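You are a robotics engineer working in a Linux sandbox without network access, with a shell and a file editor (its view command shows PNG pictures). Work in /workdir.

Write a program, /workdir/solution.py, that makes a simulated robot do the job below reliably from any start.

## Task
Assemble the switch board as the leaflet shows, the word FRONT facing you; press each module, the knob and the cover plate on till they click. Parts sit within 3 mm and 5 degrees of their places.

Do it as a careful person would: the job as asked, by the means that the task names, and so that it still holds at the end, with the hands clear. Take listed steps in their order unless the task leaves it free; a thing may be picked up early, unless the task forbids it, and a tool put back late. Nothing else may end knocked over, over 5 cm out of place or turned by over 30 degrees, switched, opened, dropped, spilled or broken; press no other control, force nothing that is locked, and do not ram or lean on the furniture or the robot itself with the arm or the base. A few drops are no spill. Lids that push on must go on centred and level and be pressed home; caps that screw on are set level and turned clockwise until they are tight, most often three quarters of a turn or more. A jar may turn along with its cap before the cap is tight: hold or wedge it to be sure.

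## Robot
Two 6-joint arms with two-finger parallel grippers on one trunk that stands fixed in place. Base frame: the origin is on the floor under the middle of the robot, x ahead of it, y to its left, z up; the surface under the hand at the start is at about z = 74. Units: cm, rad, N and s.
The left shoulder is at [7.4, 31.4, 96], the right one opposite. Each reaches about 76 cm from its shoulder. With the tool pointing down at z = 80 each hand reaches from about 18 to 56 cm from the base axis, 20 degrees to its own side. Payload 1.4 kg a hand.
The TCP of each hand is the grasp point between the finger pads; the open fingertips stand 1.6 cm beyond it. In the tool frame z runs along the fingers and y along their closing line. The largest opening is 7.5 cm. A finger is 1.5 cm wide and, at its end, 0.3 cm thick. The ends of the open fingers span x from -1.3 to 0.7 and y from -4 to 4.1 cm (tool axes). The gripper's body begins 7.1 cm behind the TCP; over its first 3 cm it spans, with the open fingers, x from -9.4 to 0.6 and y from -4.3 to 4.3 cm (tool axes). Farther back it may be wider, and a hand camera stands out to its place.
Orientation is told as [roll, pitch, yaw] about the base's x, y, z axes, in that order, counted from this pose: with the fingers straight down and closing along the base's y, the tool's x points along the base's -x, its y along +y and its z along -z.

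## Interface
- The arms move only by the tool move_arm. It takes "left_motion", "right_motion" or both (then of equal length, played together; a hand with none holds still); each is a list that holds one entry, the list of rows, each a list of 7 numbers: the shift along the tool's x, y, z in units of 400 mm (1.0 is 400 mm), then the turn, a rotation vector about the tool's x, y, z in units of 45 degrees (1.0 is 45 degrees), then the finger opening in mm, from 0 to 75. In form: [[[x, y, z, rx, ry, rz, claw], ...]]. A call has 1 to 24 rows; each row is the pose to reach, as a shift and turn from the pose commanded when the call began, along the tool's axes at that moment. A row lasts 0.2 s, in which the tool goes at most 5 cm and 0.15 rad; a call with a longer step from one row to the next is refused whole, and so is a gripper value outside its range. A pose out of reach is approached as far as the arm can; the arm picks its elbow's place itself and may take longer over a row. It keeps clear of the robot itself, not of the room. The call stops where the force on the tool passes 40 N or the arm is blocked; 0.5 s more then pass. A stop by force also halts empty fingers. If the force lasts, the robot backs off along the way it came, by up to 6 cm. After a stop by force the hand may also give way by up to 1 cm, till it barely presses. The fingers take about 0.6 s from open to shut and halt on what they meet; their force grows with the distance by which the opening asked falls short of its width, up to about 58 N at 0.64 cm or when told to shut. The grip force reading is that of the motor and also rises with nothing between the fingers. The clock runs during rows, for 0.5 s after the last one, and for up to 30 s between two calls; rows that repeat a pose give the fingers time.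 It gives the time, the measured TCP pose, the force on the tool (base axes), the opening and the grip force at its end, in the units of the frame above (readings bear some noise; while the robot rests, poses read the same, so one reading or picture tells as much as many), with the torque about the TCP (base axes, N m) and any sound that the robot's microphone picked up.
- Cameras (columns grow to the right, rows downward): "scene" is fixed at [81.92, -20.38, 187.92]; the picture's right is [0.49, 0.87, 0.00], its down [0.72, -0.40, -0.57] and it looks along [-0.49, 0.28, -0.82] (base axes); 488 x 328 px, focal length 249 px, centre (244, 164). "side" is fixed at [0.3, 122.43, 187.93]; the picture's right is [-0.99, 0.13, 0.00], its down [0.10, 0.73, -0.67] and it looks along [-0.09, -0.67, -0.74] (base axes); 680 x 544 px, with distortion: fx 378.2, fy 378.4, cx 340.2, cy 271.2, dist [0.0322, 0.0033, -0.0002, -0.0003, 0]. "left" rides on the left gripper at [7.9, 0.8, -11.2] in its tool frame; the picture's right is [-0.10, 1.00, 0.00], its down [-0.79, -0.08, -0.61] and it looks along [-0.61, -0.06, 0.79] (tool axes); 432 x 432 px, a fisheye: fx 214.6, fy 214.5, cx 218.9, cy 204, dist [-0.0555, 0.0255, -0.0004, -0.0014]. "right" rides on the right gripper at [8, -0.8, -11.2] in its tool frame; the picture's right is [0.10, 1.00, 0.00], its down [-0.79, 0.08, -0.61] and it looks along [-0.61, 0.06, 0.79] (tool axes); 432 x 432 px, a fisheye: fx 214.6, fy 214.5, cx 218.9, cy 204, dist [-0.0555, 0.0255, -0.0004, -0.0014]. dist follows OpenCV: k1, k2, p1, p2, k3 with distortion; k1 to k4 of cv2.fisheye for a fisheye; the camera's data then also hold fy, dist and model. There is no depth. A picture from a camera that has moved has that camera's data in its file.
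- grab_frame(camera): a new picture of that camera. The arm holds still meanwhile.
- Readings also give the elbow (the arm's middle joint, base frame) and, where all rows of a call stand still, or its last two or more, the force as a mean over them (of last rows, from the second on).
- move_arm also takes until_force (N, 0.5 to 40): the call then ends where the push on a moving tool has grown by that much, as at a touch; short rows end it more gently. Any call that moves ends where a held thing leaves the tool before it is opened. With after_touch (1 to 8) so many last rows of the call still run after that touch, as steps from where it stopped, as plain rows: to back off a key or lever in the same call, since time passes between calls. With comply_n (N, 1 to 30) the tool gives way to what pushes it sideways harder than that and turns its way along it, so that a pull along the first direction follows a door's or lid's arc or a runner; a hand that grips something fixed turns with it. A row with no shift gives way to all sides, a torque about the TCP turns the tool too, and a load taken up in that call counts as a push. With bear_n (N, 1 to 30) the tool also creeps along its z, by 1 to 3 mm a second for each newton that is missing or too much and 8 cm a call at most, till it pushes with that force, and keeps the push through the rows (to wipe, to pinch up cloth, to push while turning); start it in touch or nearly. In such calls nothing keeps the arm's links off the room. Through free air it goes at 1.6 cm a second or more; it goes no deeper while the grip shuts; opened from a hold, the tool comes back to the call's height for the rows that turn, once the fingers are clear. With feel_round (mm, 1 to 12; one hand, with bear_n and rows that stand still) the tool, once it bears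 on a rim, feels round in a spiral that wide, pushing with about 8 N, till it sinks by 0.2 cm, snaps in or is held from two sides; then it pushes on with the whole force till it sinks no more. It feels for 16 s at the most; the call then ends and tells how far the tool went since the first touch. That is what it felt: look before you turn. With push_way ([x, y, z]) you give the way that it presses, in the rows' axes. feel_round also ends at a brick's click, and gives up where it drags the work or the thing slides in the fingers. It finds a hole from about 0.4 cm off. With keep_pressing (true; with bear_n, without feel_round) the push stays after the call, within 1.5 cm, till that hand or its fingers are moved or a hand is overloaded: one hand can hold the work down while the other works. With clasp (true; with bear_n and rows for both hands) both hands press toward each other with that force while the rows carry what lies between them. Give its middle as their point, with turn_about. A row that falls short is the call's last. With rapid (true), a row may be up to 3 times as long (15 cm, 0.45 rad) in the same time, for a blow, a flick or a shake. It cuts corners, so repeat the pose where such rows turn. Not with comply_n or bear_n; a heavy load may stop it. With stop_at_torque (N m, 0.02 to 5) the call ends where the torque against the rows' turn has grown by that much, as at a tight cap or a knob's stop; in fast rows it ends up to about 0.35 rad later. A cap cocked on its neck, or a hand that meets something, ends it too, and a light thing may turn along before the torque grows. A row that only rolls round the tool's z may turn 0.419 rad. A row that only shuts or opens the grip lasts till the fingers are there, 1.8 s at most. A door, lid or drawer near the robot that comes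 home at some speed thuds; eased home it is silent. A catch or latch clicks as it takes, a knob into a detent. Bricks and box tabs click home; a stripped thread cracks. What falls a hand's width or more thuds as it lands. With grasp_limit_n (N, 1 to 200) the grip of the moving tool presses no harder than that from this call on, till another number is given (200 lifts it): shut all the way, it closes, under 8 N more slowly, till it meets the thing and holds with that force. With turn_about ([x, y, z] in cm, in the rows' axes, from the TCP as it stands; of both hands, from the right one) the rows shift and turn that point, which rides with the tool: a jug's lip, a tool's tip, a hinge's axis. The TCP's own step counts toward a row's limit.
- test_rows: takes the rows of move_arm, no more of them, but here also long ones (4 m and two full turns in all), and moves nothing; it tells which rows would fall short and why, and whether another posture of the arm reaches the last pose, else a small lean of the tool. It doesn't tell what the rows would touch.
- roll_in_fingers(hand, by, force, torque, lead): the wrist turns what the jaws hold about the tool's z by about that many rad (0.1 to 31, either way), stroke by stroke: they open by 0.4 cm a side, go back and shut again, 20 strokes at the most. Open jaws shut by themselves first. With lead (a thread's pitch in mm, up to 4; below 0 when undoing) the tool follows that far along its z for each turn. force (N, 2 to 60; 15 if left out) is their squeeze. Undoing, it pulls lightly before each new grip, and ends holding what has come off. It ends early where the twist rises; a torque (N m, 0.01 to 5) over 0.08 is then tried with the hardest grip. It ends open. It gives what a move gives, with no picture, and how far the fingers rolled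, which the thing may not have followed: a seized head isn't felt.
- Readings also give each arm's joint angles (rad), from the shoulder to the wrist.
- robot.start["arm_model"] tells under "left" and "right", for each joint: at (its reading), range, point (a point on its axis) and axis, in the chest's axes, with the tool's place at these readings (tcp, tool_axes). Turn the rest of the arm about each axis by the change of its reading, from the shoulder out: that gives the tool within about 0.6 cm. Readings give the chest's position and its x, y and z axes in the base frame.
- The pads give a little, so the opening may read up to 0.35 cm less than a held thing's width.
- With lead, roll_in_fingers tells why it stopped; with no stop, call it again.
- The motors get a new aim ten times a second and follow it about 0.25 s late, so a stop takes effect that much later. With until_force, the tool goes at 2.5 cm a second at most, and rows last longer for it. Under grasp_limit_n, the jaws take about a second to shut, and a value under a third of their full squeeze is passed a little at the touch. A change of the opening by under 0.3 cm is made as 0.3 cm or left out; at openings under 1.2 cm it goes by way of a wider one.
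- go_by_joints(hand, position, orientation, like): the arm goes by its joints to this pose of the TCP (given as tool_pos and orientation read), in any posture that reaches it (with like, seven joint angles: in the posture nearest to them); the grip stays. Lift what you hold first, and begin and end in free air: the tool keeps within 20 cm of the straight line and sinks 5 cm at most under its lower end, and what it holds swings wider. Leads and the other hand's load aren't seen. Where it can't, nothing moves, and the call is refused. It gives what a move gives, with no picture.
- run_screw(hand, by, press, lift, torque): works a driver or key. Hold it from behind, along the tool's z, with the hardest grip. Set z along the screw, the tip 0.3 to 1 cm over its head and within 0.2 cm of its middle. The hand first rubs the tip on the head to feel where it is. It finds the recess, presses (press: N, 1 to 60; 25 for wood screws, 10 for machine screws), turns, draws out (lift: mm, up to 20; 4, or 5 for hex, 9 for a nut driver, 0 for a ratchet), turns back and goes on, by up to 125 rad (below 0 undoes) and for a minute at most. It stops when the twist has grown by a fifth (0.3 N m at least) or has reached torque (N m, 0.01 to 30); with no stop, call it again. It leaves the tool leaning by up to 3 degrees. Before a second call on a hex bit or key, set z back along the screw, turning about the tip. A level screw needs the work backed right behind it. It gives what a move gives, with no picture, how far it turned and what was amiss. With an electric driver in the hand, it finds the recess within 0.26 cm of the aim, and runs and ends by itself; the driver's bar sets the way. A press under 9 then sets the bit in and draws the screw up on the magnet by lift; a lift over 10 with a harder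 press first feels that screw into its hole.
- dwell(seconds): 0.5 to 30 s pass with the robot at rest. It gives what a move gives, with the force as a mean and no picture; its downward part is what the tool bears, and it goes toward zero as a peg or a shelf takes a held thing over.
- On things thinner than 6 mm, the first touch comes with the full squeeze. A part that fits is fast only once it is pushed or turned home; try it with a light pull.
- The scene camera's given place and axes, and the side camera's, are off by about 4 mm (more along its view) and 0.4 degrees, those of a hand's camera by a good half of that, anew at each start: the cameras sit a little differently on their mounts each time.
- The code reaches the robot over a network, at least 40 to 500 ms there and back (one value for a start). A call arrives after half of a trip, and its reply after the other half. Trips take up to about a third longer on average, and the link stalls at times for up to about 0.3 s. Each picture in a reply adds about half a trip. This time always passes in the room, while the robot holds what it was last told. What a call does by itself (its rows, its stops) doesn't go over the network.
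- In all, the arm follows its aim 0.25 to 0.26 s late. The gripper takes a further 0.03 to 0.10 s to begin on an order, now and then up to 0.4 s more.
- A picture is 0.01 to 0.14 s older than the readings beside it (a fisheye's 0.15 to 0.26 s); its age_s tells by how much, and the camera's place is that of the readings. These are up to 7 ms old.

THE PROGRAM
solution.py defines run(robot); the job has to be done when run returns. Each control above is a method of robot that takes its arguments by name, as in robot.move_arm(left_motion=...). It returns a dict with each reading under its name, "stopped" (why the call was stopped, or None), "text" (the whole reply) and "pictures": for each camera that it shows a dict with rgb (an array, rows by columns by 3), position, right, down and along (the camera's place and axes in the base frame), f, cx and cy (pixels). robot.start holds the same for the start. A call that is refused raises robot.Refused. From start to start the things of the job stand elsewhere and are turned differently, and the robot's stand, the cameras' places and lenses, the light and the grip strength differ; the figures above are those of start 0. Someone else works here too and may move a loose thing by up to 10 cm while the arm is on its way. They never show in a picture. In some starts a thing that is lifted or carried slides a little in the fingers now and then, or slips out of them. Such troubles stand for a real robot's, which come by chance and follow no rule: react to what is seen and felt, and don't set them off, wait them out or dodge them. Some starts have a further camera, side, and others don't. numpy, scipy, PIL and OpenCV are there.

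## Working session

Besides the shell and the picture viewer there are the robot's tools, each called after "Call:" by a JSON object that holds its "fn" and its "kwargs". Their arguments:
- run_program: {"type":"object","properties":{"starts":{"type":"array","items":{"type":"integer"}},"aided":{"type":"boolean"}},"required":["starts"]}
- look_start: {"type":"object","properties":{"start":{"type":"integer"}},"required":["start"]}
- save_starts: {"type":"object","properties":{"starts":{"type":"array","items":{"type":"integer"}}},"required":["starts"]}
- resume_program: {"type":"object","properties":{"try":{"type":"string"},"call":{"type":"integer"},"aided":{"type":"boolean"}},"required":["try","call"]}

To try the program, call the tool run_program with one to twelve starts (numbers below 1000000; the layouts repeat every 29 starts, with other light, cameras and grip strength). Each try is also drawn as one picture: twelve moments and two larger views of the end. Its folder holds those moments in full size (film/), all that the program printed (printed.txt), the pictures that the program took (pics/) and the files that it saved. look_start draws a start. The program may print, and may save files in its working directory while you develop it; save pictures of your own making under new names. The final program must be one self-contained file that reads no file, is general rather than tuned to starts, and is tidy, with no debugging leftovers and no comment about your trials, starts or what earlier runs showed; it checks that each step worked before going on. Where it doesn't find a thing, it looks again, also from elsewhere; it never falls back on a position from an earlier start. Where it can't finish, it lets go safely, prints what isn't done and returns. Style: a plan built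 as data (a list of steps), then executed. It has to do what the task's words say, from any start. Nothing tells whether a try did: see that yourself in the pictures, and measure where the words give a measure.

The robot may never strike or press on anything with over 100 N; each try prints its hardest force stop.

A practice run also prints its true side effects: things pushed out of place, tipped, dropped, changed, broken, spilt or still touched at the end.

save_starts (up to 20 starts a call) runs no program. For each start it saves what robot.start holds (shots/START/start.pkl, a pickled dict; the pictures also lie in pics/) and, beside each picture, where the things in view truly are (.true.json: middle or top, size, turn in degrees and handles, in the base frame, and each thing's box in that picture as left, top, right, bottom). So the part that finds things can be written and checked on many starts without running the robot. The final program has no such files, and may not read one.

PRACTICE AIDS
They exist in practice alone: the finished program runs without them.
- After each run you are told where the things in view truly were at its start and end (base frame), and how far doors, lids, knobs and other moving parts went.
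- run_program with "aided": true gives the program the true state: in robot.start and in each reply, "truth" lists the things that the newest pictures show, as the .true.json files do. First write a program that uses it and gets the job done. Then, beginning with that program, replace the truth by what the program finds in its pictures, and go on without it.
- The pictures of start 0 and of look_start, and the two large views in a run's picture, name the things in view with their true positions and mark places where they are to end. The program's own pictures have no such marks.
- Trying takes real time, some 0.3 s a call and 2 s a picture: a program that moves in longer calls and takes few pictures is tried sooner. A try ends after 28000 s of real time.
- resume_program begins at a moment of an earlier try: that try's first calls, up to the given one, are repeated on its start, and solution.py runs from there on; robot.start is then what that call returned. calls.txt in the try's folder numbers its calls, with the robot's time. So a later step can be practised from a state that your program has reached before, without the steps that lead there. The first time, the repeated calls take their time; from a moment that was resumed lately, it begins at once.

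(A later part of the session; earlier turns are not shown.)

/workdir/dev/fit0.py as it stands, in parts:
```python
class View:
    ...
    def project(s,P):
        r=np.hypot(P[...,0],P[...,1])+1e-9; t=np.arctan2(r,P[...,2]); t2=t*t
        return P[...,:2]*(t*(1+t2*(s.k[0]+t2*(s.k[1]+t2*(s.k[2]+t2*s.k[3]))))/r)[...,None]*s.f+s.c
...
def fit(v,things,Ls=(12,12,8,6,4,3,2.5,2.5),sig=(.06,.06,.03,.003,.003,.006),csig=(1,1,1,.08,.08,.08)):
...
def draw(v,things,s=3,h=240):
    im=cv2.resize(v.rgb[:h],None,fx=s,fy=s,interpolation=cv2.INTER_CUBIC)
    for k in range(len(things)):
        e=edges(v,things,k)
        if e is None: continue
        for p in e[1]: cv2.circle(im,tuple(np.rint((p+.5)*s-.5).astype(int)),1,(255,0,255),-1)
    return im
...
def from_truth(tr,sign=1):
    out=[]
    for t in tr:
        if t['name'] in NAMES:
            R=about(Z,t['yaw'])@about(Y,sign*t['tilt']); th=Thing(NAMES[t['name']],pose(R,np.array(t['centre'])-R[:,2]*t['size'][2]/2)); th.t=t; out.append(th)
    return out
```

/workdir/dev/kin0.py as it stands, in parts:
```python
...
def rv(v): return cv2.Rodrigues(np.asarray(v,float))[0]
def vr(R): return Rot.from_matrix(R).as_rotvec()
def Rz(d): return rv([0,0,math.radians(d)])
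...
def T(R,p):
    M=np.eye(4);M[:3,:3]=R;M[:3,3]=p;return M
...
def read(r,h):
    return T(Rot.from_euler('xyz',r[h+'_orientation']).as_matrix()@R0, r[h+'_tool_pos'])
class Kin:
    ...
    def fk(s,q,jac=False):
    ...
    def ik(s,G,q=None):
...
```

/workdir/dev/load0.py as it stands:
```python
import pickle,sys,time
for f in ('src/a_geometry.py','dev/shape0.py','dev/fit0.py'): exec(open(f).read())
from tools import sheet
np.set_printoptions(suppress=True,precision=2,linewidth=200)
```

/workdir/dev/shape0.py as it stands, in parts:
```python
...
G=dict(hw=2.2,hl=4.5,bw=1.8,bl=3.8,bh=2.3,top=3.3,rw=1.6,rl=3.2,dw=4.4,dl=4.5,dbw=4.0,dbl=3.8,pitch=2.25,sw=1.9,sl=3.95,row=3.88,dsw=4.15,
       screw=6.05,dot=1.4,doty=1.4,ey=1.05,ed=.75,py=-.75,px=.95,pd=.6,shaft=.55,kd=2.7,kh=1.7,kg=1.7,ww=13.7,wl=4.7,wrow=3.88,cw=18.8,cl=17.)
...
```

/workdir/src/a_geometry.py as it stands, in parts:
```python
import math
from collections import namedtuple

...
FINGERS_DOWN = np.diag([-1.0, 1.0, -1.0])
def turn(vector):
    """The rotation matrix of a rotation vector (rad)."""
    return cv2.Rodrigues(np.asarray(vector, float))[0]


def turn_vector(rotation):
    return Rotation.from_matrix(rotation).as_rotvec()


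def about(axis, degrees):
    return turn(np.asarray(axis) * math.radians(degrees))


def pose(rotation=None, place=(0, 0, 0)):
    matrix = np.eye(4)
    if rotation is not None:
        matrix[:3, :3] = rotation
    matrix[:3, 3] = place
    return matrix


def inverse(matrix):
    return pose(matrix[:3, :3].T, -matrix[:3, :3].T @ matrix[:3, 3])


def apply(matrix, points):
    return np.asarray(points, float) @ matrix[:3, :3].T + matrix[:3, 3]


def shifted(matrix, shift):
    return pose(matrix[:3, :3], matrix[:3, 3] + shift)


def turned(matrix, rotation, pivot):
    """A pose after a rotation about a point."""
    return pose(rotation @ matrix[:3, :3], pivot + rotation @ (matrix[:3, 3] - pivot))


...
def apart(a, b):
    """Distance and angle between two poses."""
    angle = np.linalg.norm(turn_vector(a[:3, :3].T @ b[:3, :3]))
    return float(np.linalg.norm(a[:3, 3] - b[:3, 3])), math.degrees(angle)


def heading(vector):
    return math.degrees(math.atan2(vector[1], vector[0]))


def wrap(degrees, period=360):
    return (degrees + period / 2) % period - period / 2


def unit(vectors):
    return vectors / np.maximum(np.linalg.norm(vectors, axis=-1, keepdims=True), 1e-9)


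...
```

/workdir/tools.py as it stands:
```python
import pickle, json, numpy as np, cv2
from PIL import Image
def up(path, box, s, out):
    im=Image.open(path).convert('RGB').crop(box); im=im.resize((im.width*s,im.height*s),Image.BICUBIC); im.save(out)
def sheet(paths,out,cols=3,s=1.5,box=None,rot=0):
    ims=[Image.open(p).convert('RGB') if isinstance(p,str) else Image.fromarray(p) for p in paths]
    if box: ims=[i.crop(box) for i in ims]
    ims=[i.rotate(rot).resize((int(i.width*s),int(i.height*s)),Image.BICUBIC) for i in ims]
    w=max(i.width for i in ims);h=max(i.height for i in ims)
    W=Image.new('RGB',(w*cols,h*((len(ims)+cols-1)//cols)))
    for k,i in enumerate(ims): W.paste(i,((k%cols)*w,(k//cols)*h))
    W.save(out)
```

View /workdir/v/a.png

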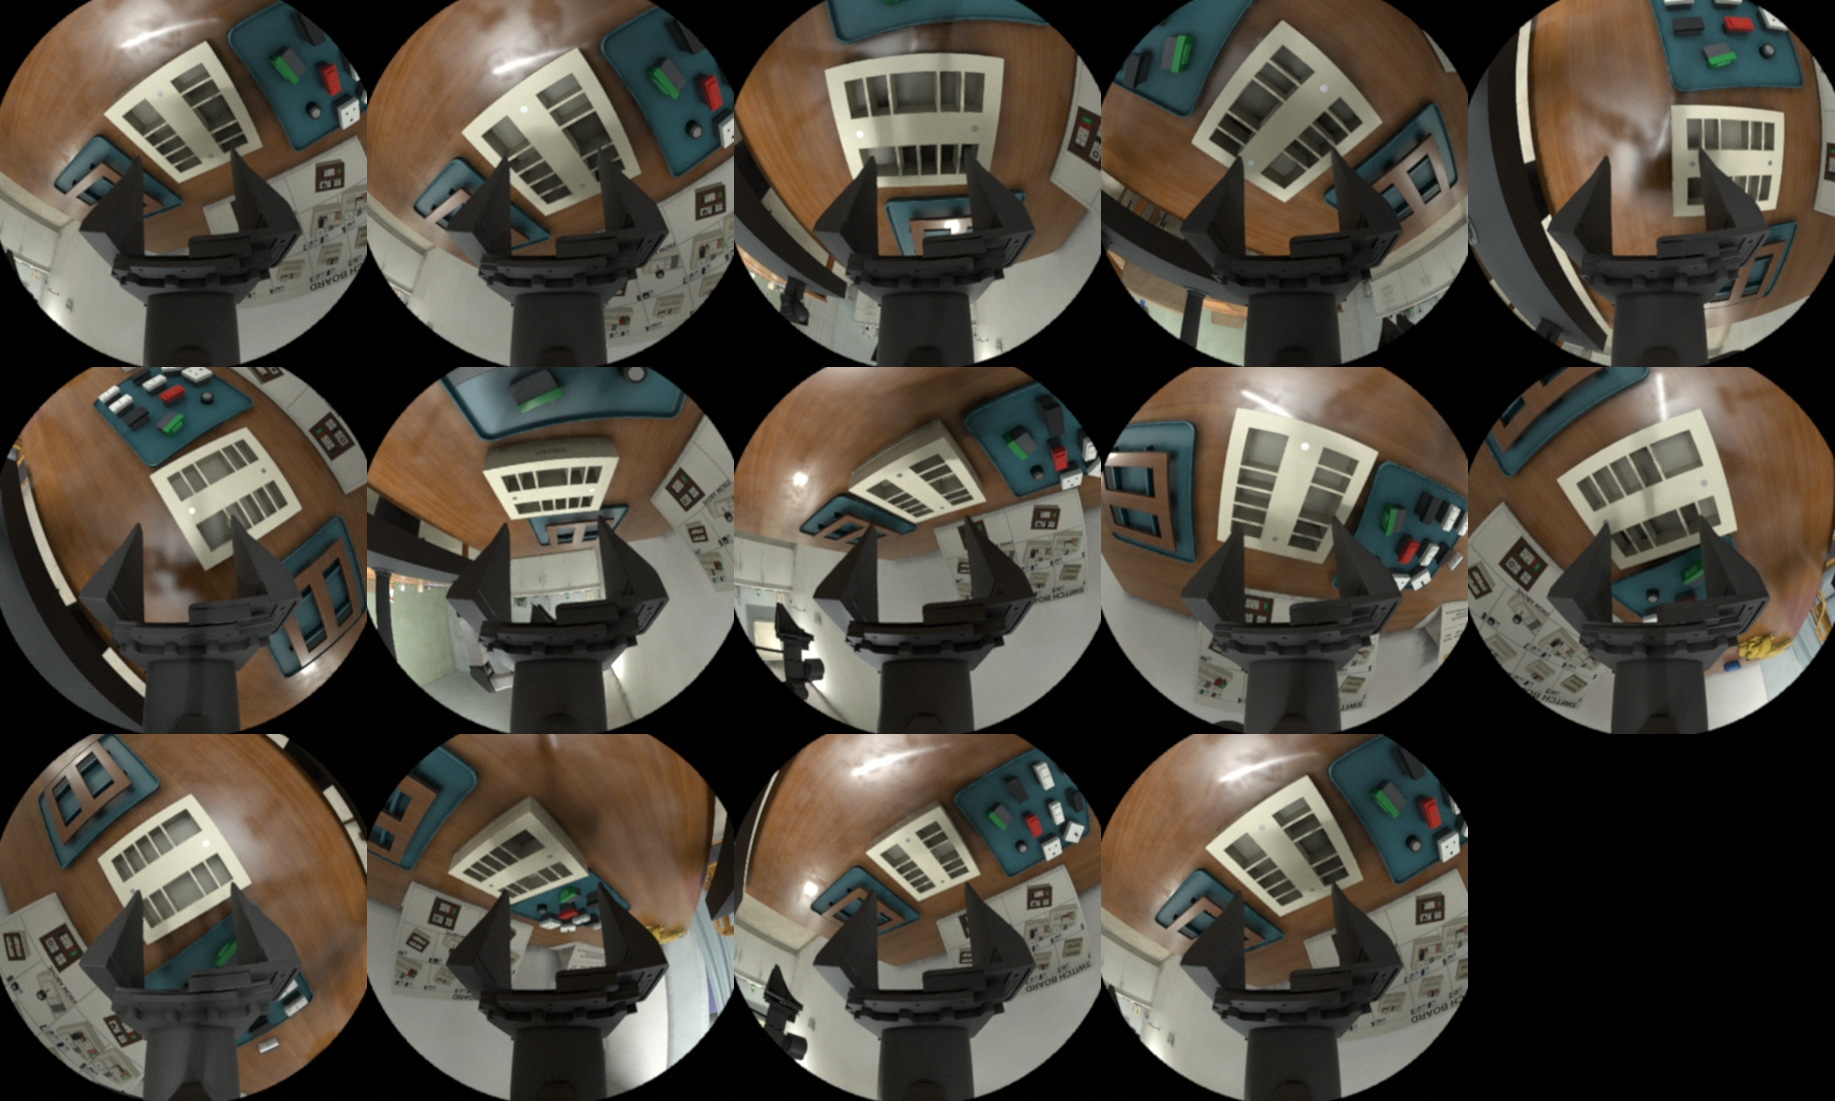

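View /workdir/v/b.png

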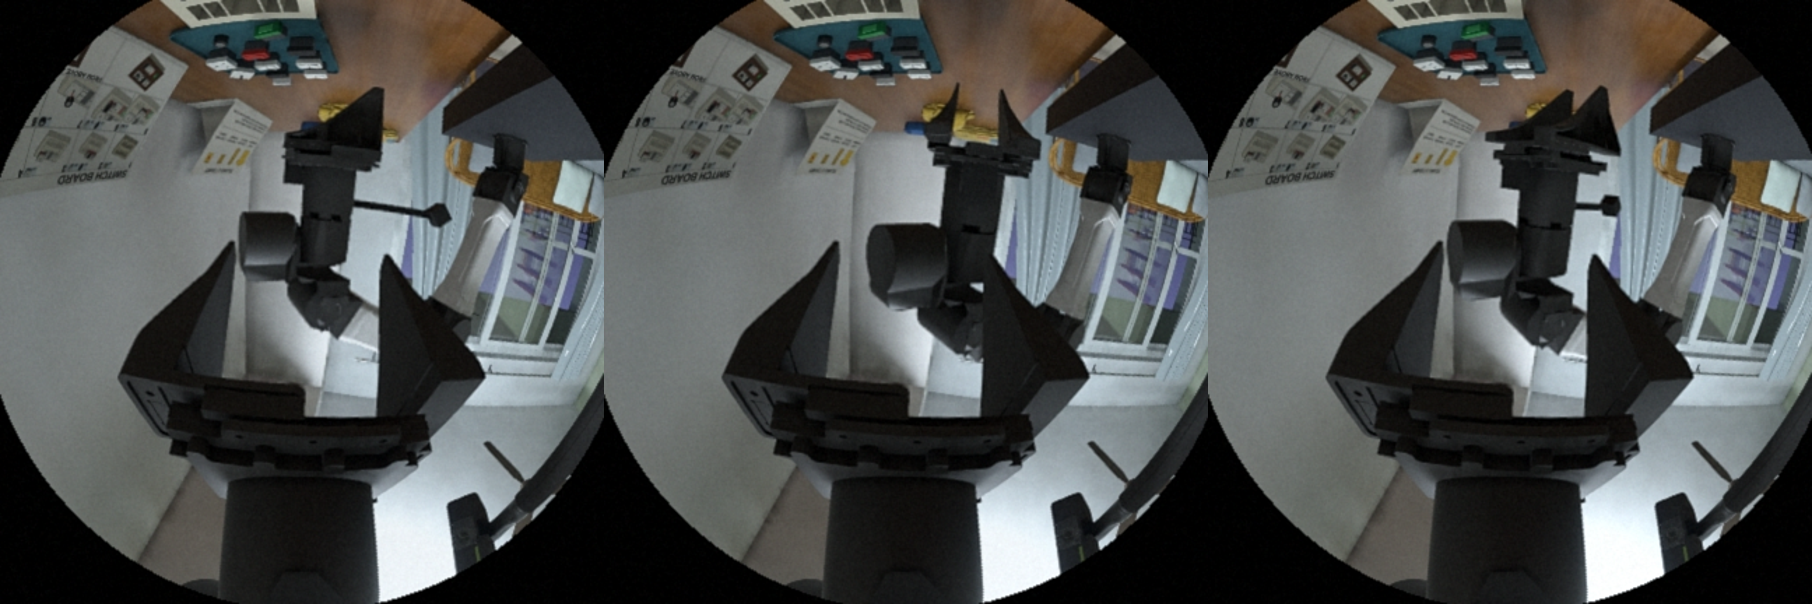

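View /workdir/start0/pics/000_scene.png

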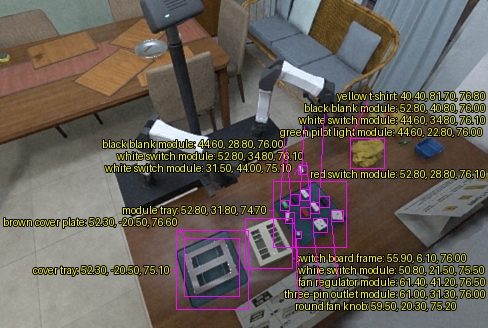

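```bash
cd /workdir; cat > /tmp/a.py <<'E'
exec(open('dev/load0.py').read())
G.update(hw=2.18,bl=4.0,bh=2.2,top=3.25,dw=4.45,dbw=4.05,dbl=4.0,sw=1.95,sl=4.12,row=3.85,dsw=4.2,ey=1.17,ed=.7,py=-.87,pd=.5,shaft=.5,kg=1.6,ww=13.97,wl=4.84,wrow=3.86)
S,PIC,SIDE=pickle.load(open('runs/007_start17/log.pkl','rb'))
print(S.keys())
import json,glob
tr=json.load(open('shots/17/pics/000_left.true.json')) if 0 else None
fs=glob.glob('shots/17/pics/*.true.json'); allt={}
for f in fs:
    d=json.load(open(f)); d=d if isinstance(d,list) else d.get('things',d)
    for t in d: allt[(t['name'],tuple(t['centre']))]=t
ims=[]
Eprev=np.eye(4)
for h,M,p in PIC:
    v=View(p); th=[t for t in from_truth(list(allt.values()),-1) if t.kind in('frame',)]
    mount=inverse(M)@v.read
    v.camera=M@Eprev@mount
    fit(v,th,Ls=(20,20,20,12,12,8,6,4,3,2.5,2.5),sig=(.01,)*3+(.0003,)*3)
    E=inverse(M)@v.camera@inverse(mount); Eprev=E
    Ew=v.camera@inverse(mount)
    print(M[:3,3],'E tool',E[:3,3],np.degrees(turn_vector(E[:3,:3])),' world',Ew[:3,3]-M[:3,3],np.degrees(turn_vector(Ew[:3,:3]@M[:3,:3].T)))
    ims.append(draw(v,th,1,260))
sheet(ims,'v/a.png',cols=4,s=1)
E
python /tmp/a.py
```

```text
dict_keys(['stopped', 'text', 'clock', 'left_tool_pos', 'left_orientation', 'left_ft_force', 'left_ft_torque', 'left_finger_gap', 'left_finger_force', 'left_joint angles', 'left_elbow', 'right_tool_pos', 'right_orientation', 'right_ft_force', 'right_ft_torque', 'right_finger_gap', 'right_finger_force', 'right_joint angles', 'right_elbow', 'chest position', 'chest axes', 'pictures', 'arm_model'])
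[44.9   6.77 88.12] E tool [-0.08  0.17  0.11] [1.03 0.02 3.07]  world [ 0.17  0.1  -0.1 ] [-0.4   0.24 -3.21]
[45.59  6.43 84.26] E tool [-0.23  0.03  0.17] [0.8  1.24 2.97]  world [ 0.22 -0.1  -0.17] [-0.06  1.46 -2.98]
[47.79  4.79 83.86] E tool [-0.1   0.34  0.19] [ 0.39 -1.03  3.01]  world [ 0.34 -0.09 -0.19] [-1.05  0.39 -3.01]
[47.6   5.2  84.77] E tool [-0.14  0.5   0.17] [-0.31 -0.82  3.04]  world [ 0.26 -0.44 -0.17] [-0.8   0.37 -3.04]
[37.54  8.23 88.07] E tool [-0.19  0.48 -0.06] [ 1.48 -1.86  3.  ]  world [ 0.48 -0.2  -0.03] [-1.85  2.59 -2.12]
[39.64  3.17 88.32] E tool [-0.33  0.45  0.3 ] [ 0.75 -1.29  2.51]  world [ 0.37 -0.28 -0.44] [-0.04  2.52 -1.47]
[47.72 16.08 88.16] E tool [-0.24  0.24  0.03] [-0.77 -0.5   3.55]  world [ 0.24 -0.22  0.12] [-0.49 -2.65 -2.48]
[38.64 10.54 87.97] E tool [-0.08  0.12 -0.13] [ 0.87 -0.32  3.14]  world [0.06 0.11 0.15] [ 0.76 -0.83 -3.07]
[47.78  5.21 85.34] E tool [0.18 0.1  0.07] [1.36 0.16 3.16]  world [-0.21  0.04 -0.07] [-1.32 -0.3  -3.17]
[47.7   5.17 84.77] E tool [0.39 0.31 0.  ] [0.72 0.83 3.24]  world [-0.42 -0.26 -0.  ] [-1.05 -0.37 -3.23]
[47.18 10.15 88.22] E tool [ 0.49 -0.09 -0.17] [ 0.39 -0.51  3.25]  world [-0.09 -0.34  0.39] [-0.51 -1.94 -2.63]
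[38.29  0.66 88.23] E tool [ 0.33  0.35 -0.32] [0.8  2.33 2.55]  world [-0.52 -0.21  0.11] [-1.72  1.66 -2.62]
[38.57 10.51 95.64] E tool [-0.65 -0.29 -0.17] [0.37 1.56 3.11]  world [ 0.36 -0.54  0.33] [ 1.15  1.14 -3.1 ]
[44.88  6.88 88.25] E tool [-0.07 -0.03  0.12] [ 1.   -0.06  3.28]  world [ 0.07 -0.07 -0.1 ] [-0.36  0.15 -3.41]
```

View /workdir/v/a.png

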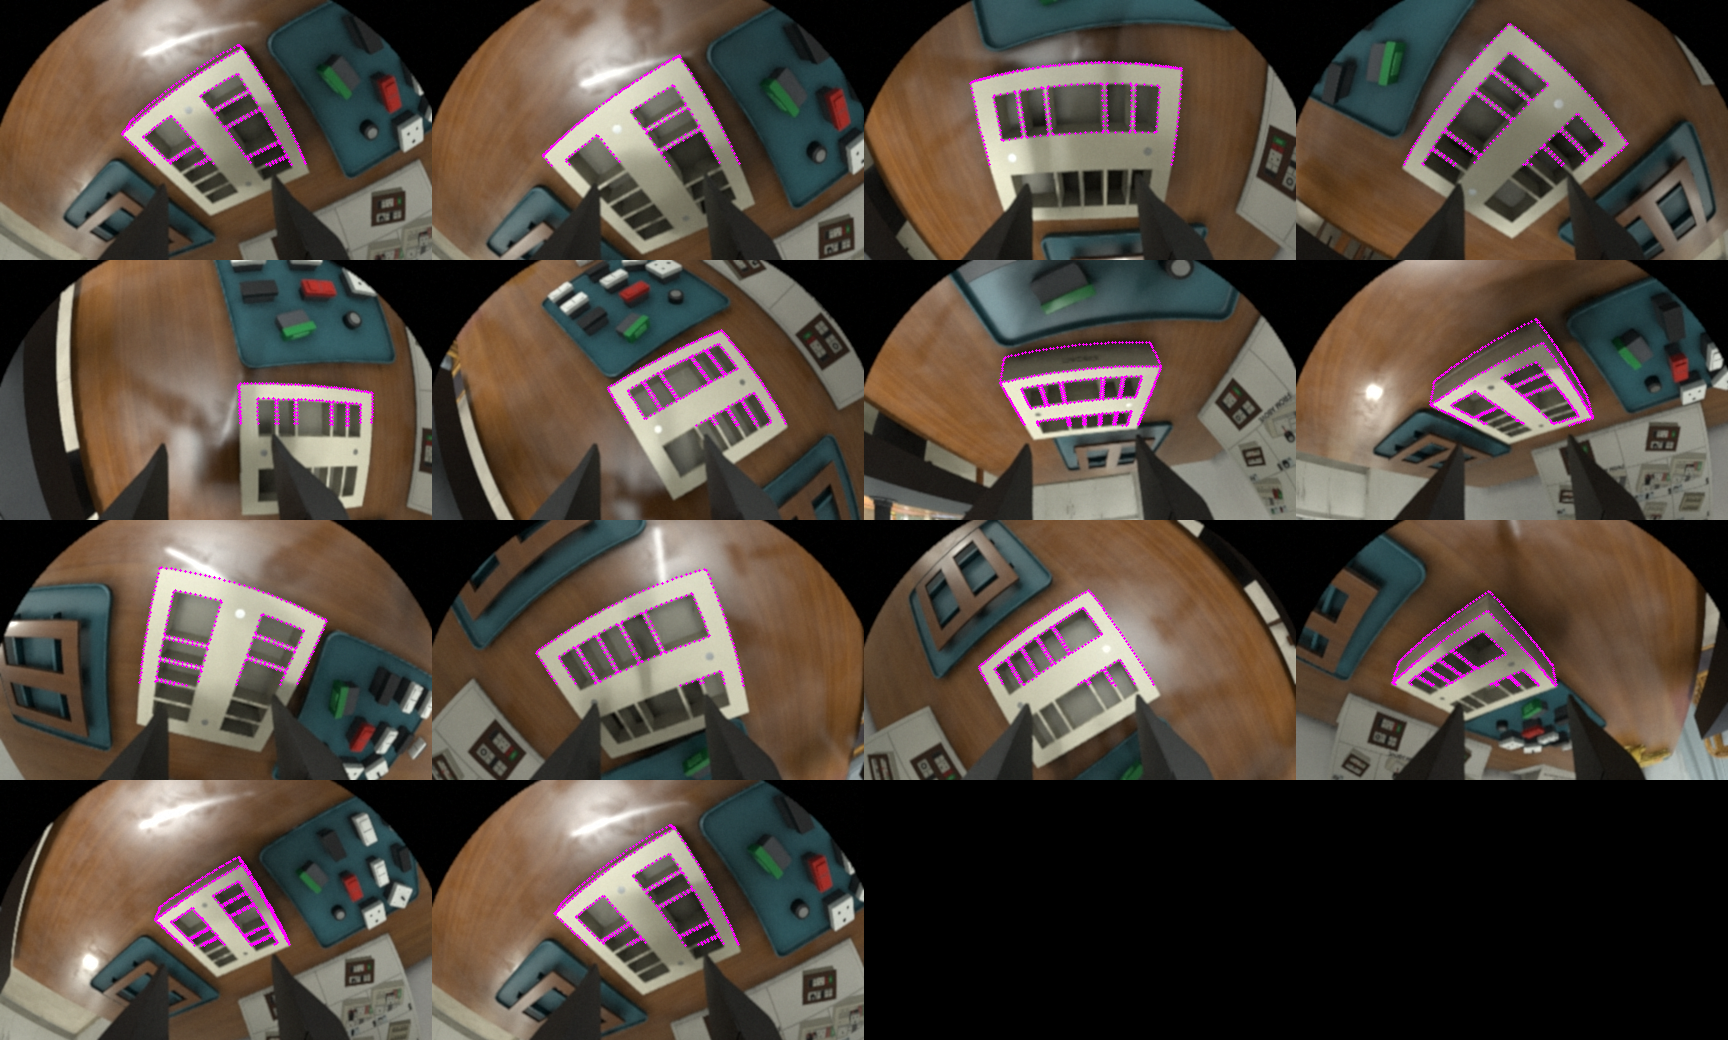

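```bash
cd /workdir; cat >> /tmp/a.py <<'E'
exec(open('dev/kin0.py').read())
from scipy.optimize import least_squares
K=Kin(S,'left'); D=[];Eprev=np.eye(4);q=None
for h,M,p in PIC:
    v=View(p); th=[t for t in from_truth(list(allt.values()),-1) if t.kind in('frame',)]
    mount=inverse(M)@v.read
    v.camera=M@Eprev@mount
    fit(v,th,Ls=(20,20,20,12,12,8,6,4,3,2.5,2.5),sig=(.01,)*3+(.0003,)*3)
    Eprev=inverse(M)@v.camera@inverse(mount)
    q,ok=K.ik(M,q); D.append((q,v.camera@inverse(mount)))
pickle.dump((S,D),open('/tmp/D17.pkl','wb'))
def res(x,prior=True):
    out=[]
    for q,Mt in D:
        P=K.fk(q+x[:6])@T(rv(x[9:12]),x[6:9]); W=T(Rz(x[14]),[0,0,0]); c=np.array([47.8,5.2,78]); Mt=shifted(turned(Mt,Rz(x[14]),c),[x[12],x[13],0])
        out+=[*(Mt[:3,3]-P[:3,3])/.1,*vr(Mt[:3,:3]@P[:3,:3].T)/.005]
    return np.r_[out,x[:6]/.05,x[6:9]/.2,x[9:12]/.004,x[12:14]/.05,x[14]/.4]
r=least_squares(res,np.zeros(15)); print(np.degrees(r.x[:6]),r.x[6:9],np.degrees(r.x[9:12]),r.x[12:])
R=r.fun[:6*len(D)].reshape(-1,6)*[.1,.1,.1,.286,.286,.286]
for (q,_),a in zip(D,R): print(q,a)
print(K.p,K.a,K.q0,K.M)
E
python /tmp/a.py | tail -42
```

```text
[45.59  6.43 84.26] E tool [-0.23  0.03  0.17] [0.8  1.24 2.97]  world [ 0.22 -0.1  -0.17] [-0.06  1.46 -2.98]
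[47.79  4.79 83.86] E tool [-0.1   0.34  0.19] [ 0.39 -1.03  3.01]  world [ 0.34 -0.09 -0.19] [-1.05  0.39 -3.01]
[47.6   5.2  84.77] E tool [-0.14  0.5   0.17] [-0.31 -0.82  3.04]  world [ 0.26 -0.44 -0.17] [-0.8   0.37 -3.04]
[37.54  8.23 88.07] E tool [-0.19  0.48 -0.06] [ 1.48 -1.86  3.  ]  world [ 0.48 -0.2  -0.03] [-1.85  2.59 -2.12]
[39.64  3.17 88.32] E tool [-0.33  0.45  0.3 ] [ 0.75 -1.29  2.51]  world [ 0.37 -0.28 -0.44] [-0.04  2.52 -1.47]
[47.72 16.08 88.16] E tool [-0.24  0.24  0.03] [-0.77 -0.5   3.55]  world [ 0.24 -0.22  0.12] [-0.49 -2.65 -2.48]
[38.64 10.54 87.97] E tool [-0.08  0.12 -0.13] [ 0.87 -0.32  3.14]  world [0.06 0.11 0.15] [ 0.76 -0.83 -3.07]
[47.78  5.21 85.34] E tool [0.18 0.1  0.07] [1.36 0.16 3.16]  world [-0.21  0.04 -0.07] [-1.32 -0.3  -3.17]
[47.7   5.17 84.77] E tool [0.39 0.31 0.  ] [0.72 0.83 3.24]  world [-0.42 -0.26 -0.  ] [-1.05 -0.37 -3.23]
[47.18 10.15 88.22] E tool [ 0.49 -0.09 -0.17] [ 0.39 -0.51  3.25]  world [-0.09 -0.34  0.39] [-0.51 -1.94 -2.63]
[38.29  0.66 88.23] E tool [ 0.33  0.35 -0.32] [0.8  2.33 2.55]  world [-0.52 -0.21  0.11] [-1.72  1.66 -2.62]
[38.57 10.51 95.64] E tool [-0.65 -0.29 -0.17] [0.37 1.56 3.11]  world [ 0.36 -0.54  0.33] [ 1.15  1.14 -3.1 ]
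[44.88  6.88 88.25] E tool [-0.07 -0.03  0.12] [ 1.   -0.06  3.28]  world [ 0.07 -0.07 -0.1 ] [-0.36  0.15 -3.41]
[-0.03   0.24  -0.436 -0.111 -0.965 -3.425] [0.087 0.075 0.01 ] [0.142 0.181 0.014] [ 0.005  0.005 -0.374]
[0.537 0.762 1.15  1.05  1.571 0.014] [ 0.02   0.12  -0.08   0.081  0.14  -0.029]
[0.536 1.067 0.761 1.309 1.571 0.012] [ 0.097 -0.098 -0.124  0.984  1.019  0.054]
[ 0.616  1.152  0.613  1.379  1.571 -0.944] [ 0.012  0.136 -0.09  -0.249 -0.025  0.032]
[ 0.628  0.899  1.056  1.189  1.571 -1.723] [-0.054  0.075 -0.091 -0.047  0.108 -0.004]
[ 0.803  0.905  1.061  1.491  1.863 -0.723] [ 0.224  0.068  0.131 -1.134  0.654  0.28 ]
[ 0.971  1.041  0.932  1.511  2.185 -1.003] [ 0.121  0.053 -0.228 -0.545  0.07   0.401]
[ 0.192  0.6    1.455  0.949  0.981 -1.338] [-0.197  0.02   0.035  0.278 -0.664  0.147]
[0.536 0.138 2.166 0.228 1.57  0.008] [-0.128  0.209  0.091 -0.086 -0.149 -0.031]
[0.47  1.178 0.503 1.458 1.575 0.816] [-0.044  0.045 -0.076 -0.155 -0.561 -0.119]
[0.446 0.924 1.01  1.214 1.57  1.659] [-0.151  0.016 -0.07   0.19  -0.436 -0.193]
[0.196 0.996 0.916 1.402 1.083 1.204] [ 0.105 -0.213  0.209  1.51  -0.348 -0.253]
[0.835 0.794 1.111 1.406 2.065 1.926] [-0.165  0.062  0.235 -1.486 -0.238 -0.086]
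[0.539 0.342 1.503 1.038 1.576 0.018] [ 0.221 -0.467  0.294  1.415  1.129  0.111]
[0.537 0.755 1.158 1.046 1.578 0.017] [-0.081 -0.046 -0.085  0.096  0.034 -0.225]
[[  6.    29.99  91.91]
 [  7.41  31.41  96.  ]
 [  8.34  32.34 122.37]
 [ 26.04  50.14 124.87]
 [ 28.87  52.98 117.5 ]
 [ 26.07  50.24 113.94]] [[ 0.     0.    -1.   ]
 [-0.709  0.705  0.   ]
 [-0.709  0.705  0.   ]
 [-0.709  0.705  0.   ]
 [ 0.705  0.709  0.009]
 [ 0.003 -0.015  1.   ]] [-0.788  0.05   1.662  1.421  1.584 -0.785] [[ -1.     -0.003  -0.003  21.63 ]
 [ -0.003   1.      0.015  50.42 ]
 [  0.003   0.015  -1.    100.85 ]
 [  0.      0.      0.      1.   ]]
```

```bash
cd /workdir; cat > /tmp/a.py <<'E'
exec(open('dev/load0.py').read())
S,PIC,SIDE=pickle.load(open('runs/007_start17/log.pkl','rb'))
ims=[]
for (M,p),pl in zip(SIDE[:2],('xz','yz')):
    v=View(p); s=30
    a,b=np.meshgrid(np.arange(-15,13,1/s),np.arange(-24,4,1/s))
    P=np.stack([a,0*a,b],-1) if pl=='xz' else np.stack([0*a-1,a,b],-1)
    uv=v.project(apply(inverse(v.camera)@M,P))
    im=cv2.remap(v.rgb,uv[...,0].astype(np.float32),uv[...,1].astype(np.float32),cv2.INTER_CUBIC)
    im=(255*(im/255.)**.55).astype(np.uint8)
    for k in range(-14,13,2): cv2.line(im,((k+15)*s,0),((k+15)*s,2000),(0,255,0) if k else (255,0,0),1)
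    for k in range(-24,4,2): cv2.line(im,(0,(k+24)*s),(2000,(k+24)*s),(0,255,0) if k else (255,0,0),1)
    ims.append(im); print(apply(inverse(M),v.camera[:3,3]))
sheet(ims,'v/a.png',cols=2,s=1)
E
python /tmp/a.py
```

```text
[ -0.6  -32.92 -10.46]
[-33.01   0.17 -10.44]
```

View /workdir/v/a.png

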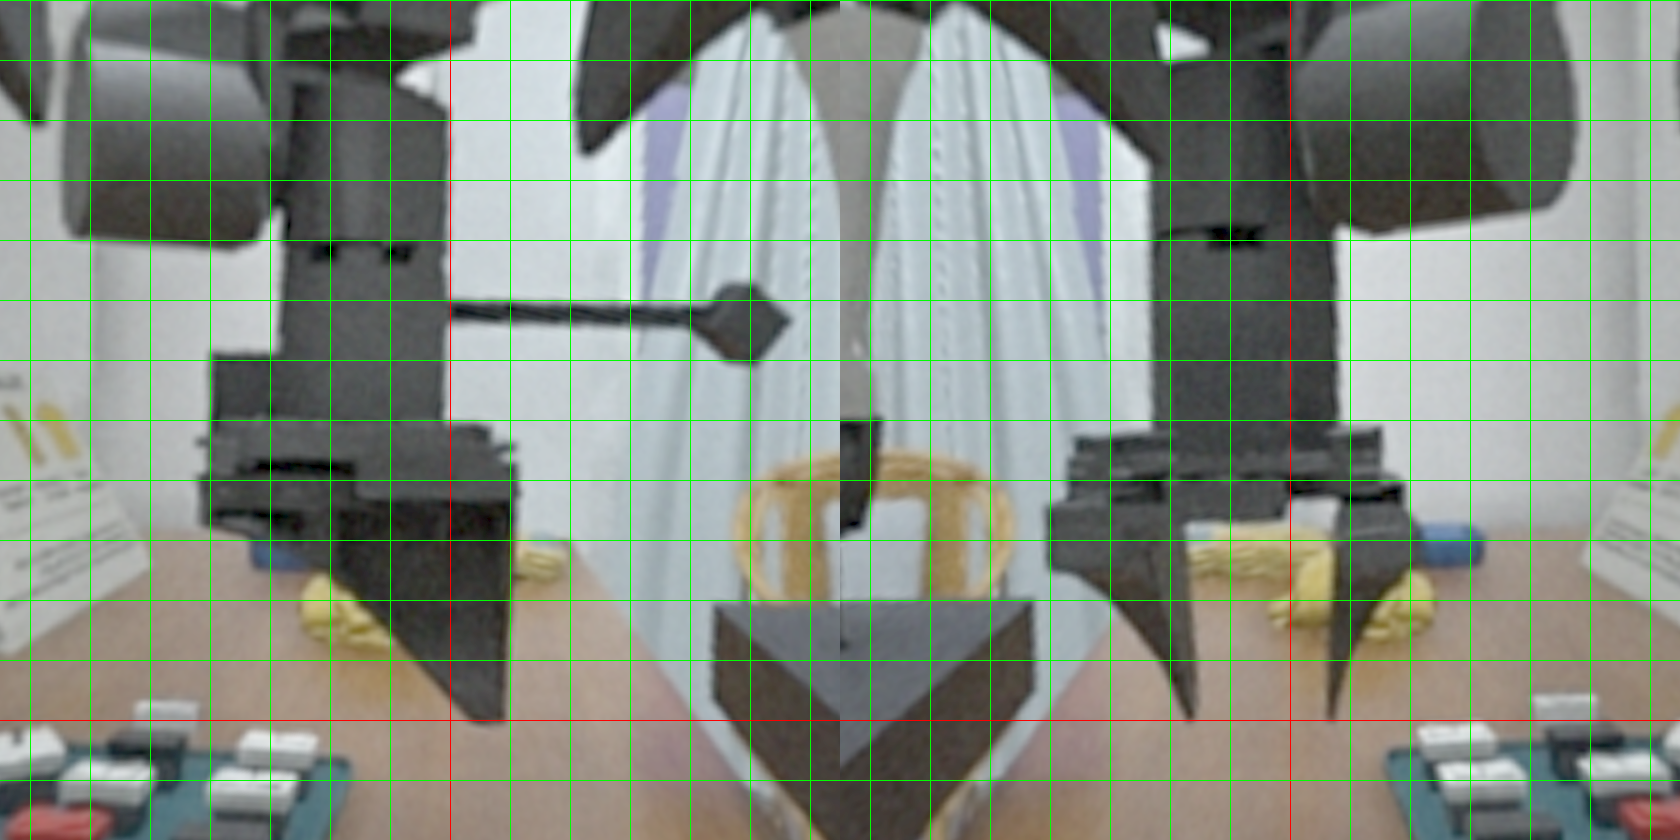

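```bash
cd /workdir; cat > src/d0_kinematics.py <<'E'

# ---------------------------------------------------------------- arms

JOINTS = [0, 1, 3, 4, 5, 6]


class Kinematics:
    """One arm: a swing, three pitch joints in one plane, a sideways bend and a roll."""

    def __init__(self, start, side):
        model, chest = start["arm_model"][side], np.array(start["chest position"])
        self.home = np.array(model["at"])[JOINTS]
        self.limits = np.array(model["range"])[JOINTS]
        self.points = np.array(model["point"])[JOINTS] + chest
        self.axes = unit(np.array(model["axis"])[JOINTS])
        self.home_tool = pose(square(np.array(model["tool_axes"]).T), np.array(model["tcp"]) + chest)
        self.base, self.ahead = self.points[0], np.cross(self.axes[1], Z)
        wrist = self.points[5] + self.axes[5] * ((self.points[4] - self.points[5]) @ self.axes[5])
        self.wrist = apply(inverse(self.home_tool), wrist)
        self.links = [self.in_plane(link) for link in np.diff([*self.points[:4], wrist], axis=0)]

    def in_plane(self, vector):
        return complex(vector @ self.ahead, vector[2])

    def chain(self, angles):
        """The tool's pose, and its motion (shift, turn) for each joint."""
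        moved, points, axes = np.eye(4), [], []
        for point, axis, change in zip(self.points, self.axes, angles - self.home):
            points.append(apply(moved, point))
            axes.append(moved[:3, :3] @ axis)
            moved = moved @ turned(np.eye(4), turn(axis * change), point)
        tool = moved @ self.home_tool
        return tool, np.hstack([np.cross(axes, tool[:3, 3] - points), axes]).T

    def tool(self, angles):
        return self.chain(angles)[0]

    def angles(self, tool):
        """The joint angles for a pose of the tool; None where the arm is too short."""
        shoulder, upper, fore, hand = self.links
        wrist = apply(tool, self.wrist) - self.base
        swing = wrap(heading(wrist) - heading(self.ahead))
        back = about(Z, -swing)
        change = back @ tool[:3, :3] @ self.home_tool[:3, :3].T
        roll_axis, side = change @ self.axes[5], self.axes[1]
        bend = math.asin(side @ self.axes[5]) - math.asin(min(1, max(-1, side @ roll_axis)))
        pitch = cmath.phase(self.in_plane(roll_axis) / self.in_plane(self.axes[5]))
        span = self.in_plane(back @ wrist) - shoulder - hand * cmath.rect(1, pitch)
        cosine = (abs(span) ** 2 - abs(upper) ** 2 - abs(fore) ** 2) / (2 * abs(upper * fore))
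        if abs(cosine) > 1:
            return None
        elbow = -math.acos(cosine) - cmath.phase(fore / upper)
        lift = cmath.phase(span / (upper + fore * cmath.rect(1, elbow)))
        rest = turn(-self.axes[4] * bend) @ turn(side * pitch) @ change
        roll = cv2.Rodrigues(rest)[0].ravel() @ self.axes[5]
        angles = self.home + [math.radians(swing) * self.axes[0, 2], -lift, -elbow, lift + elbow - pitch, bend, roll]
        middle = self.limits.mean(1)
        return middle + wrap(angles - middle, 2 * math.pi)
E
python - <<'E'
import re
s=open('/workdir/src/a_geometry.py').read()
s=s.replace("import math\n","import cmath\nimport math\n",1)
s=s.replace('def about(axis','''def square(matrix):
    """The rotation nearest to a matrix of rounded axes."""
    left, _, right = np.linalg.svd(matrix)
    return left @ right


def about(axis''')
open('/workdir/src/a_geometry.py','w').write(s)
E
cat > /tmp/a.py <<'E'
import pickle,time
for f in ('src/a_geometry.py','src/d0_kinematics.py'): exec(open(f).read())
np.set_printoptions(suppress=True,precision=3,linewidth=200)
for st in (0,5):
  S=pickle.load(open(f'shots/{st}/start.pkl','rb'))
  for h in('left','right'):
    K=Kinematics(S,h); e=[]
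    t=time.time()
    for i in range(300):
        q=np.random.uniform([-1,.2,.3,.2,.5,-2],[1,1.8,2.4,2.4,2.6,2])
        M=K.tool(q); a=K.angles(M)
        e.append(apart(M,K.tool(a)) if a is not None else (np.nan,np.nan))
    print(np.nanpercentile(e,[50,90,100],axis=0).ravel(),np.isnan(e).sum(),(time.time()-t)/300)
print(K.limits,K.links,K.wrist)
for r in (40,45,48,50,52,53,54):
    print(r,[K.angles(pose(about(Y,-t)@about(Z,s)@FINGERS_DOWN,[6+r,-30,78])) for t,s in((0,0),(0,90),(10,90))])
E
python /tmp/a.py
```

```text
[0.004 0.    0.007 0.001 0.007 0.001] 0 0.000393530527750651
[0.001 0.    0.002 0.001 0.002 0.001] 0 0.000382990837097168
[0.004 0.001 0.004 0.003 0.004 0.003] 0 0.00038018226623535154
[0.002 0.002 0.003 0.004 0.003 0.005] 0 0.00039081573486328126
[[-2.583  3.019]
 [-1.536  2.059]
 [ 0.035  3.054]
 [-1.536  1.536]
 [ 0.035  3.107]
 [-2.059  2.059]] [(1.9992244639785874+4.090000000000003j), (3.4081223892883314+26.180000000000007j), (24.84062962057653+4.3799999999999955j), (0.03508688472734543-7.400510852076351j)] [ -4.396   0.    -16.621]
40 [array([0.   , 0.853, 1.423, 0.865, 1.571, 0.   ]), array([ 0.11 ,  0.713,  1.684,  0.745,  1.571, -1.461]), array([ 0.118,  0.595,  1.913,  0.46 ,  1.591, -1.454])]
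45 [array([0.   , 1.067, 1.014, 1.061, 1.571, 0.   ]), array([ 0.098,  0.884,  1.366,  0.892,  1.571, -1.473]), array([ 0.104,  0.747,  1.639,  0.582,  1.589, -1.468])]
48 [array([0.   , 1.276, 0.601, 1.265, 1.571, 0.   ]), array([ 0.091,  1.008,  1.128,  1.006,  1.571, -1.479]), array([ 0.097,  0.848,  1.45 ,  0.67 ,  1.588, -1.475])]
50 [None, array([ 0.088,  1.111,  0.928,  1.103,  1.571, -1.483]), array([ 0.093,  0.922,  1.309,  0.737,  1.587, -1.479])]
52 [None, array([ 0.084,  1.254,  0.643,  1.244,  1.571, -1.486]), array([ 0.089,  1.006,  1.147,  0.815,  1.586, -1.483])]
53 [None, array([ 0.083,  1.408,  0.333,  1.4  ,  1.571, -1.488]), array([ 0.088,  1.053,  1.055,  0.859,  1.586, -1.484])]
54 [None, None, array([ 0.086,  1.106,  0.952,  0.91 ,  1.586, -1.486])]
```

```bash
cd /workdir; cat > dev/e5.py <<'E'
import pickle
def read(r,h): return pose(Rotation.from_euler('xyz',r[h+'_orientation']).as_matrix()@FINGERS_DOWN, r[h+'_tool_pos'])
def run(robot):
    h='left';K=Kinematics(robot.start,h); st={'aim':read(robot.start,h)}; LOG=[]
    def send(Q):
        for k in range(0,len(Q),24):
            rows=[]
            for q in Q[k:k+24]:
                M=K.tool(q);E=inverse(st['aim'])@M; rows.append([*map(float,E[:3,3]/40),*map(float,turn_vector(E[:3,:3])/(math.pi/4)),50.])
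            r=robot.move_arm(left_motion=[rows]); st['aim']=M; st['q']=q
        a=K.angles(read(r,h)); LOG.append((q,a,np.array(r['left_joint angles'])[JOINTS])); return r
    def go(q,n,hold=1):
        a=st['q']; return send([a+(q-a)*(lambda s:s*s*(3-2*s))(min(1,i/n)) for i in range(1,n+1+hold)])
    robot.move_arm(right_motion=[[[0,-.1*i,0,0,0,0,75] for i in range(1,7)]])
    st['q']=K.angles(st['aim']); rng=np.random.default_rng(0)
    for P in (pose(about(Z,-90)@FINGERS_DOWN,[32,0,86]),pose(about(Y,-20)@FINGERS_DOWN,[54,30,84])):
        q0=K.angles(P); go(q0,22)
        for i in range(14): go(q0+rng.normal(0,.025,6),3)
        for i in range(14): go(q0+rng.normal(0,.008,6),2)
        go(st['q'],1,10)
    pickle.dump(LOG,open('log.pkl','wb'))
E
cat src/a_geometry.py src/d0_kinematics.py dev/e5.py > solution.py
```

```text
(no output)
```

Call:
{"fn": "run_program", "kwargs": {"starts": [30,31,32]}}

```text
start 30: the program ran to its end; ended at 88 s after 61 calls; force stops 0; side effects: none; picture: runs/008_start30/film.png
truly, at the start (base frame, cm): switch board frame middle [46.1, -3.1, 76.0], turned 177.0 degrees; white switch module middle [52.8, 24.8, 76.1], turned -90.0 degrees; white switch module middle [44.6, 30.8, 76.1], turned -90.0 degrees; black blank module middle [41.7, 39.0, 75.0], turned 104.0 degrees; white switch module middle [50.7, 11.3, 75.5], turned 79.0 degrees; fan regulator module middle [61.0, 29.8, 76.5], turned -90.0 degrees; green pilot light module middle [44.6, 12.8, 76.0], turned -90.0 degrees; red switch module middle [52.8, 18.8, 76.1], turned -90.0 degrees; three-pin outlet module middle [61.0, 21.3, 76.0], turned -90.0 degrees; white switch module middle [47.9, 17.8, 75.5], turned 13.0 degrees; black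 blank module middle [43.3, 23.3, 75.4], turned -98.0 degrees; round fan knob middle [62.8, 13.4, 75.2], turned -36.0 degrees; brown cover plate middle [52.5, -29.3, 76.6], turned -87.0 degrees; module tray middle [52.8, 21.8, 74.7], turned -90.0 degrees; cover tray middle [52.5, -29.3, 75.1], turned -87.0 degrees
truly, at the end (base frame, cm): switch board frame middle [46.1, -3.1, 76.0], turned 177.0 degrees; white switch module middle [52.8, 24.8, 76.1], turned -90.0 degrees; white switch module middle [44.6, 30.8, 76.1], turned -90.0 degrees; black blank module middle [41.7, 39.0, 75.0], turned 104.0 degrees; white switch module middle [50.7, 11.3, 75.5], turned 79.0 degrees; fan regulator module middle [61.0, 29.8, 76.5], turned -90.0 degrees; green pilot light module middle [44.6, 12.8, 76.0], turned -90.0 degrees; red switch module middle [52.8, 18.8, 76.1], turned -90.0 degrees; three-pin outlet module middle [61.0, 21.3, 76.0], turned -90.0 degrees; white switch module middle [47.9, 17.8, 75.5], turned 13.0 degrees; black blank module middle [43.3, 23.3, 75.4], turned -98.0 degrees; round fan knob middle [62.8, 13.4, 75.2], turned -36.0 degrees; brown cover plate middle [52.5, -29.3, 76.6], turned -87.0 degrees; module tray middle [52.8, 21.8, 74.7], turned -90.0 degrees; cover tray middle [52.5, -29.3, 75.1], turned -87.0 degrees; switch board leaflet middle [79.5, 0.0, 87.3], turned -97.0 degrees

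start 31: the program ran to its end; ended at 100 s after 61 calls; force stops 0; side effects: none; picture: runs/008_start31/film.png
truly, at the start (base frame, cm): switch board frame middle [53.0, -7.8, 76.0], turned -81.0 degrees; white switch module middle [49.9, 26.6, 75.5], turned -4.0 degrees; white switch module middle [45.1, 26.6, 76.1], turned -91.0 degrees; black blank module middle [60.8, 10.5, 75.4], turned 107.0 degrees; white switch module middle [49.0, 7.5, 75.5], turned -24.0 degrees; fan regulator module middle [60.3, 24.1, 76.5], turned -74.0 degrees; green pilot light module middle [46.5, 14.4, 75.4], turned -24.0 degrees; red switch module middle [53.2, 16.7, 75.5], turned -66.0 degrees; three-pin outlet module middle [61.3, 16.7, 76.0], turned -91.0 degrees; white switch module middle [44.9, 20.6, 76.1], turned -91.0 degrees; black blank module middle [43.4, 9.0, 75.4], turned 70.0 degrees; round fan knob middle [62.7, 5.4, 75.2], turned 159.0 degrees; brown cover plate middle [52.7, -33.4, 76.6], turned -88.0 degrees; yellow t-shirt middle [40.4, 66.7, 76.8], its own corners (two of the hem, then the upper outer ends) [[38.1, 61.6, 74.1], [32.6, 71.8, 74.2], [32.2, 71.1, 74.2], [45.1, 64.3, 74.1]], the middle of its top edge [46.2, 71.5, 74.5], 19% lying open
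truly, at the end (base frame, cm): switch board frame middle [53.0, -7.8, 76.0], turned -81.0 degrees; white switch module middle [49.9, 26.6, 75.5], turned -4.0 degrees; white switch module middle [45.1, 26.6, 76.1], turned -91.0 degrees; black blank module middle [60.8, 10.5, 75.4], turned 107.0 degrees; white switch module middle [49.0, 7.5, 75.5], turned -24.0 degrees; fan regulator module middle [60.3, 24.1, 76.5], turned -74.0 degrees; green pilot light module middle [46.5, 14.4, 75.4], turned -24.0 degrees; red switch module middle [53.2, 16.7, 75.5], turned -66.0 degrees; three-pin outlet module middle [61.3, 16.7, 76.0], turned -91.0 degrees; white switch module middle [44.9, 20.6, 76.1], turned -91.0 degrees; black blank module middle [43.4, 9.0, 75.4], turned 70.0 degrees; round fan knob middle [62.7, 5.4, 75.2], turned 159.0 degrees; brown cover plate middle [52.7, -33.4, 76.6], turned -88.0 degrees; module tray middle [53.1, 17.4, 74.7], turned -91.0 degrees; cover tray middle [52.7, -33.4, 75.1], turned -88.0 degrees; yellow t-shirt middle [40.4, 66.7, 76.8], its own corners (two of the hem, then the upper outer ends) [[38.1, 61.6, 74.1], [32.6, 71.8, 74.2], [32.2, 71.1, 74.2], [45.1, 64.3, 74.1]], the middle of its top edge [46.2, 71.5, 74.5], 19% lying open

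start 32: the program ran to its end; ended at 108 s after 61 calls; force stops 0; side effects: none; picture: runs/008_start32/film.png
truly, at the start (base frame, cm): switch board frame middle [51.6, -13.8, 76.0], turned 91.0 degrees; white switch module middle [52.8, 14.8, 76.1], turned -90.0 degrees; white switch module middle [43.6, 22.3, 75.5], turned -63.0 degrees; black blank module middle [47.1, 6.5, 75.4], turned -66.0 degrees; white switch module middle [60.5, 30.7, 75.1], turned 90.0 degrees; fan regulator module middle [61.0, 19.8, 76.5], turned -90.0 degrees; green pilot light module middle [43.4, 1.3, 75.4], turned 171.0 degrees; red switch module middle [55.9, 5.1, 75.5], turned 12.0 degrees; three-pin outlet module middle [61.0, 11.3, 76.0], turned -90.0 degrees; white switch module middle [44.6, 14.8, 76.1], turned -90.0 degrees; black blank module middle [56.4, 21.0, 75.4], turned 6.0 degrees; round fan knob middle [61.6, 0.7, 75.2], turned -15.0 degrees; brown cover plate middle [52.0, -37.8, 76.6], turned -97.0 degrees; yellow t-shirt middle [40.4, 61.7, 76.8], its own corners (two of the hem, then the upper outer ends) [[38.1, 56.6, 74.1], [32.6, 66.8, 74.2], [32.2, 66.1, 74.2], [45.1, 59.3, 74.1]], the middle of its top edge [46.2, 66.5, 74.5], 19% lying open; cover tray middle [52.0, -37.8, 75.1], turned -97.0 degrees; module tray middle [52.8, 11.8, 74.7], turned -90.0 degrees
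truly, at the end (base frame, cm): switch board frame middle [51.6, -13.8, 76.0], turned 91.0 degrees; white switch module middle [52.8, 14.8, 76.1], turned -90.0 degrees; white switch module middle [43.6, 22.3, 75.5], turned -63.0 degrees; black blank module middle [47.1, 6.5, 75.4], turned -66.0 degrees; white switch module middle [60.5, 30.7, 75.1], turned 90.0 degrees; fan regulator module middle [61.0, 19.8, 76.5], turned -90.0 degrees; green pilot light module middle [43.4, 1.3, 75.4], turned 171.0 degrees; red switch module middle [55.9, 5.1, 75.5], turned 12.0 degrees; three-pin outlet module middle [61.0, 11.3, 76.0], turned -90.0 degrees; white switch module middle [44.6, 14.8, 76.1], turned -90.0 degrees; black blank module middle [56.4, 21.0, 75.4], turned 6.0 degrees; round fan knob middle [61.6, 0.7, 75.2], turned -15.0 degrees; brown cover plate middle [52.0, -37.8, 76.6], turned -97.0 degrees; module tray middle [52.8, 11.8, 74.7], turned -90.0 degrees; cover tray middle [52.0, -37.8, 75.1], turned -97.0 degrees; yellow t-shirt middle [40.4, 61.7, 76.8], its own corners (two of the hem, then the upper outer ends) [[38.1, 56.6, 74.1], [32.6, 66.8, 74.2], [32.2, 66.1, 74.2], [45.1, 59.3, 74.1]], the middle of its top edge [46.2, 66.5, 74.5], 19% lying open
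```

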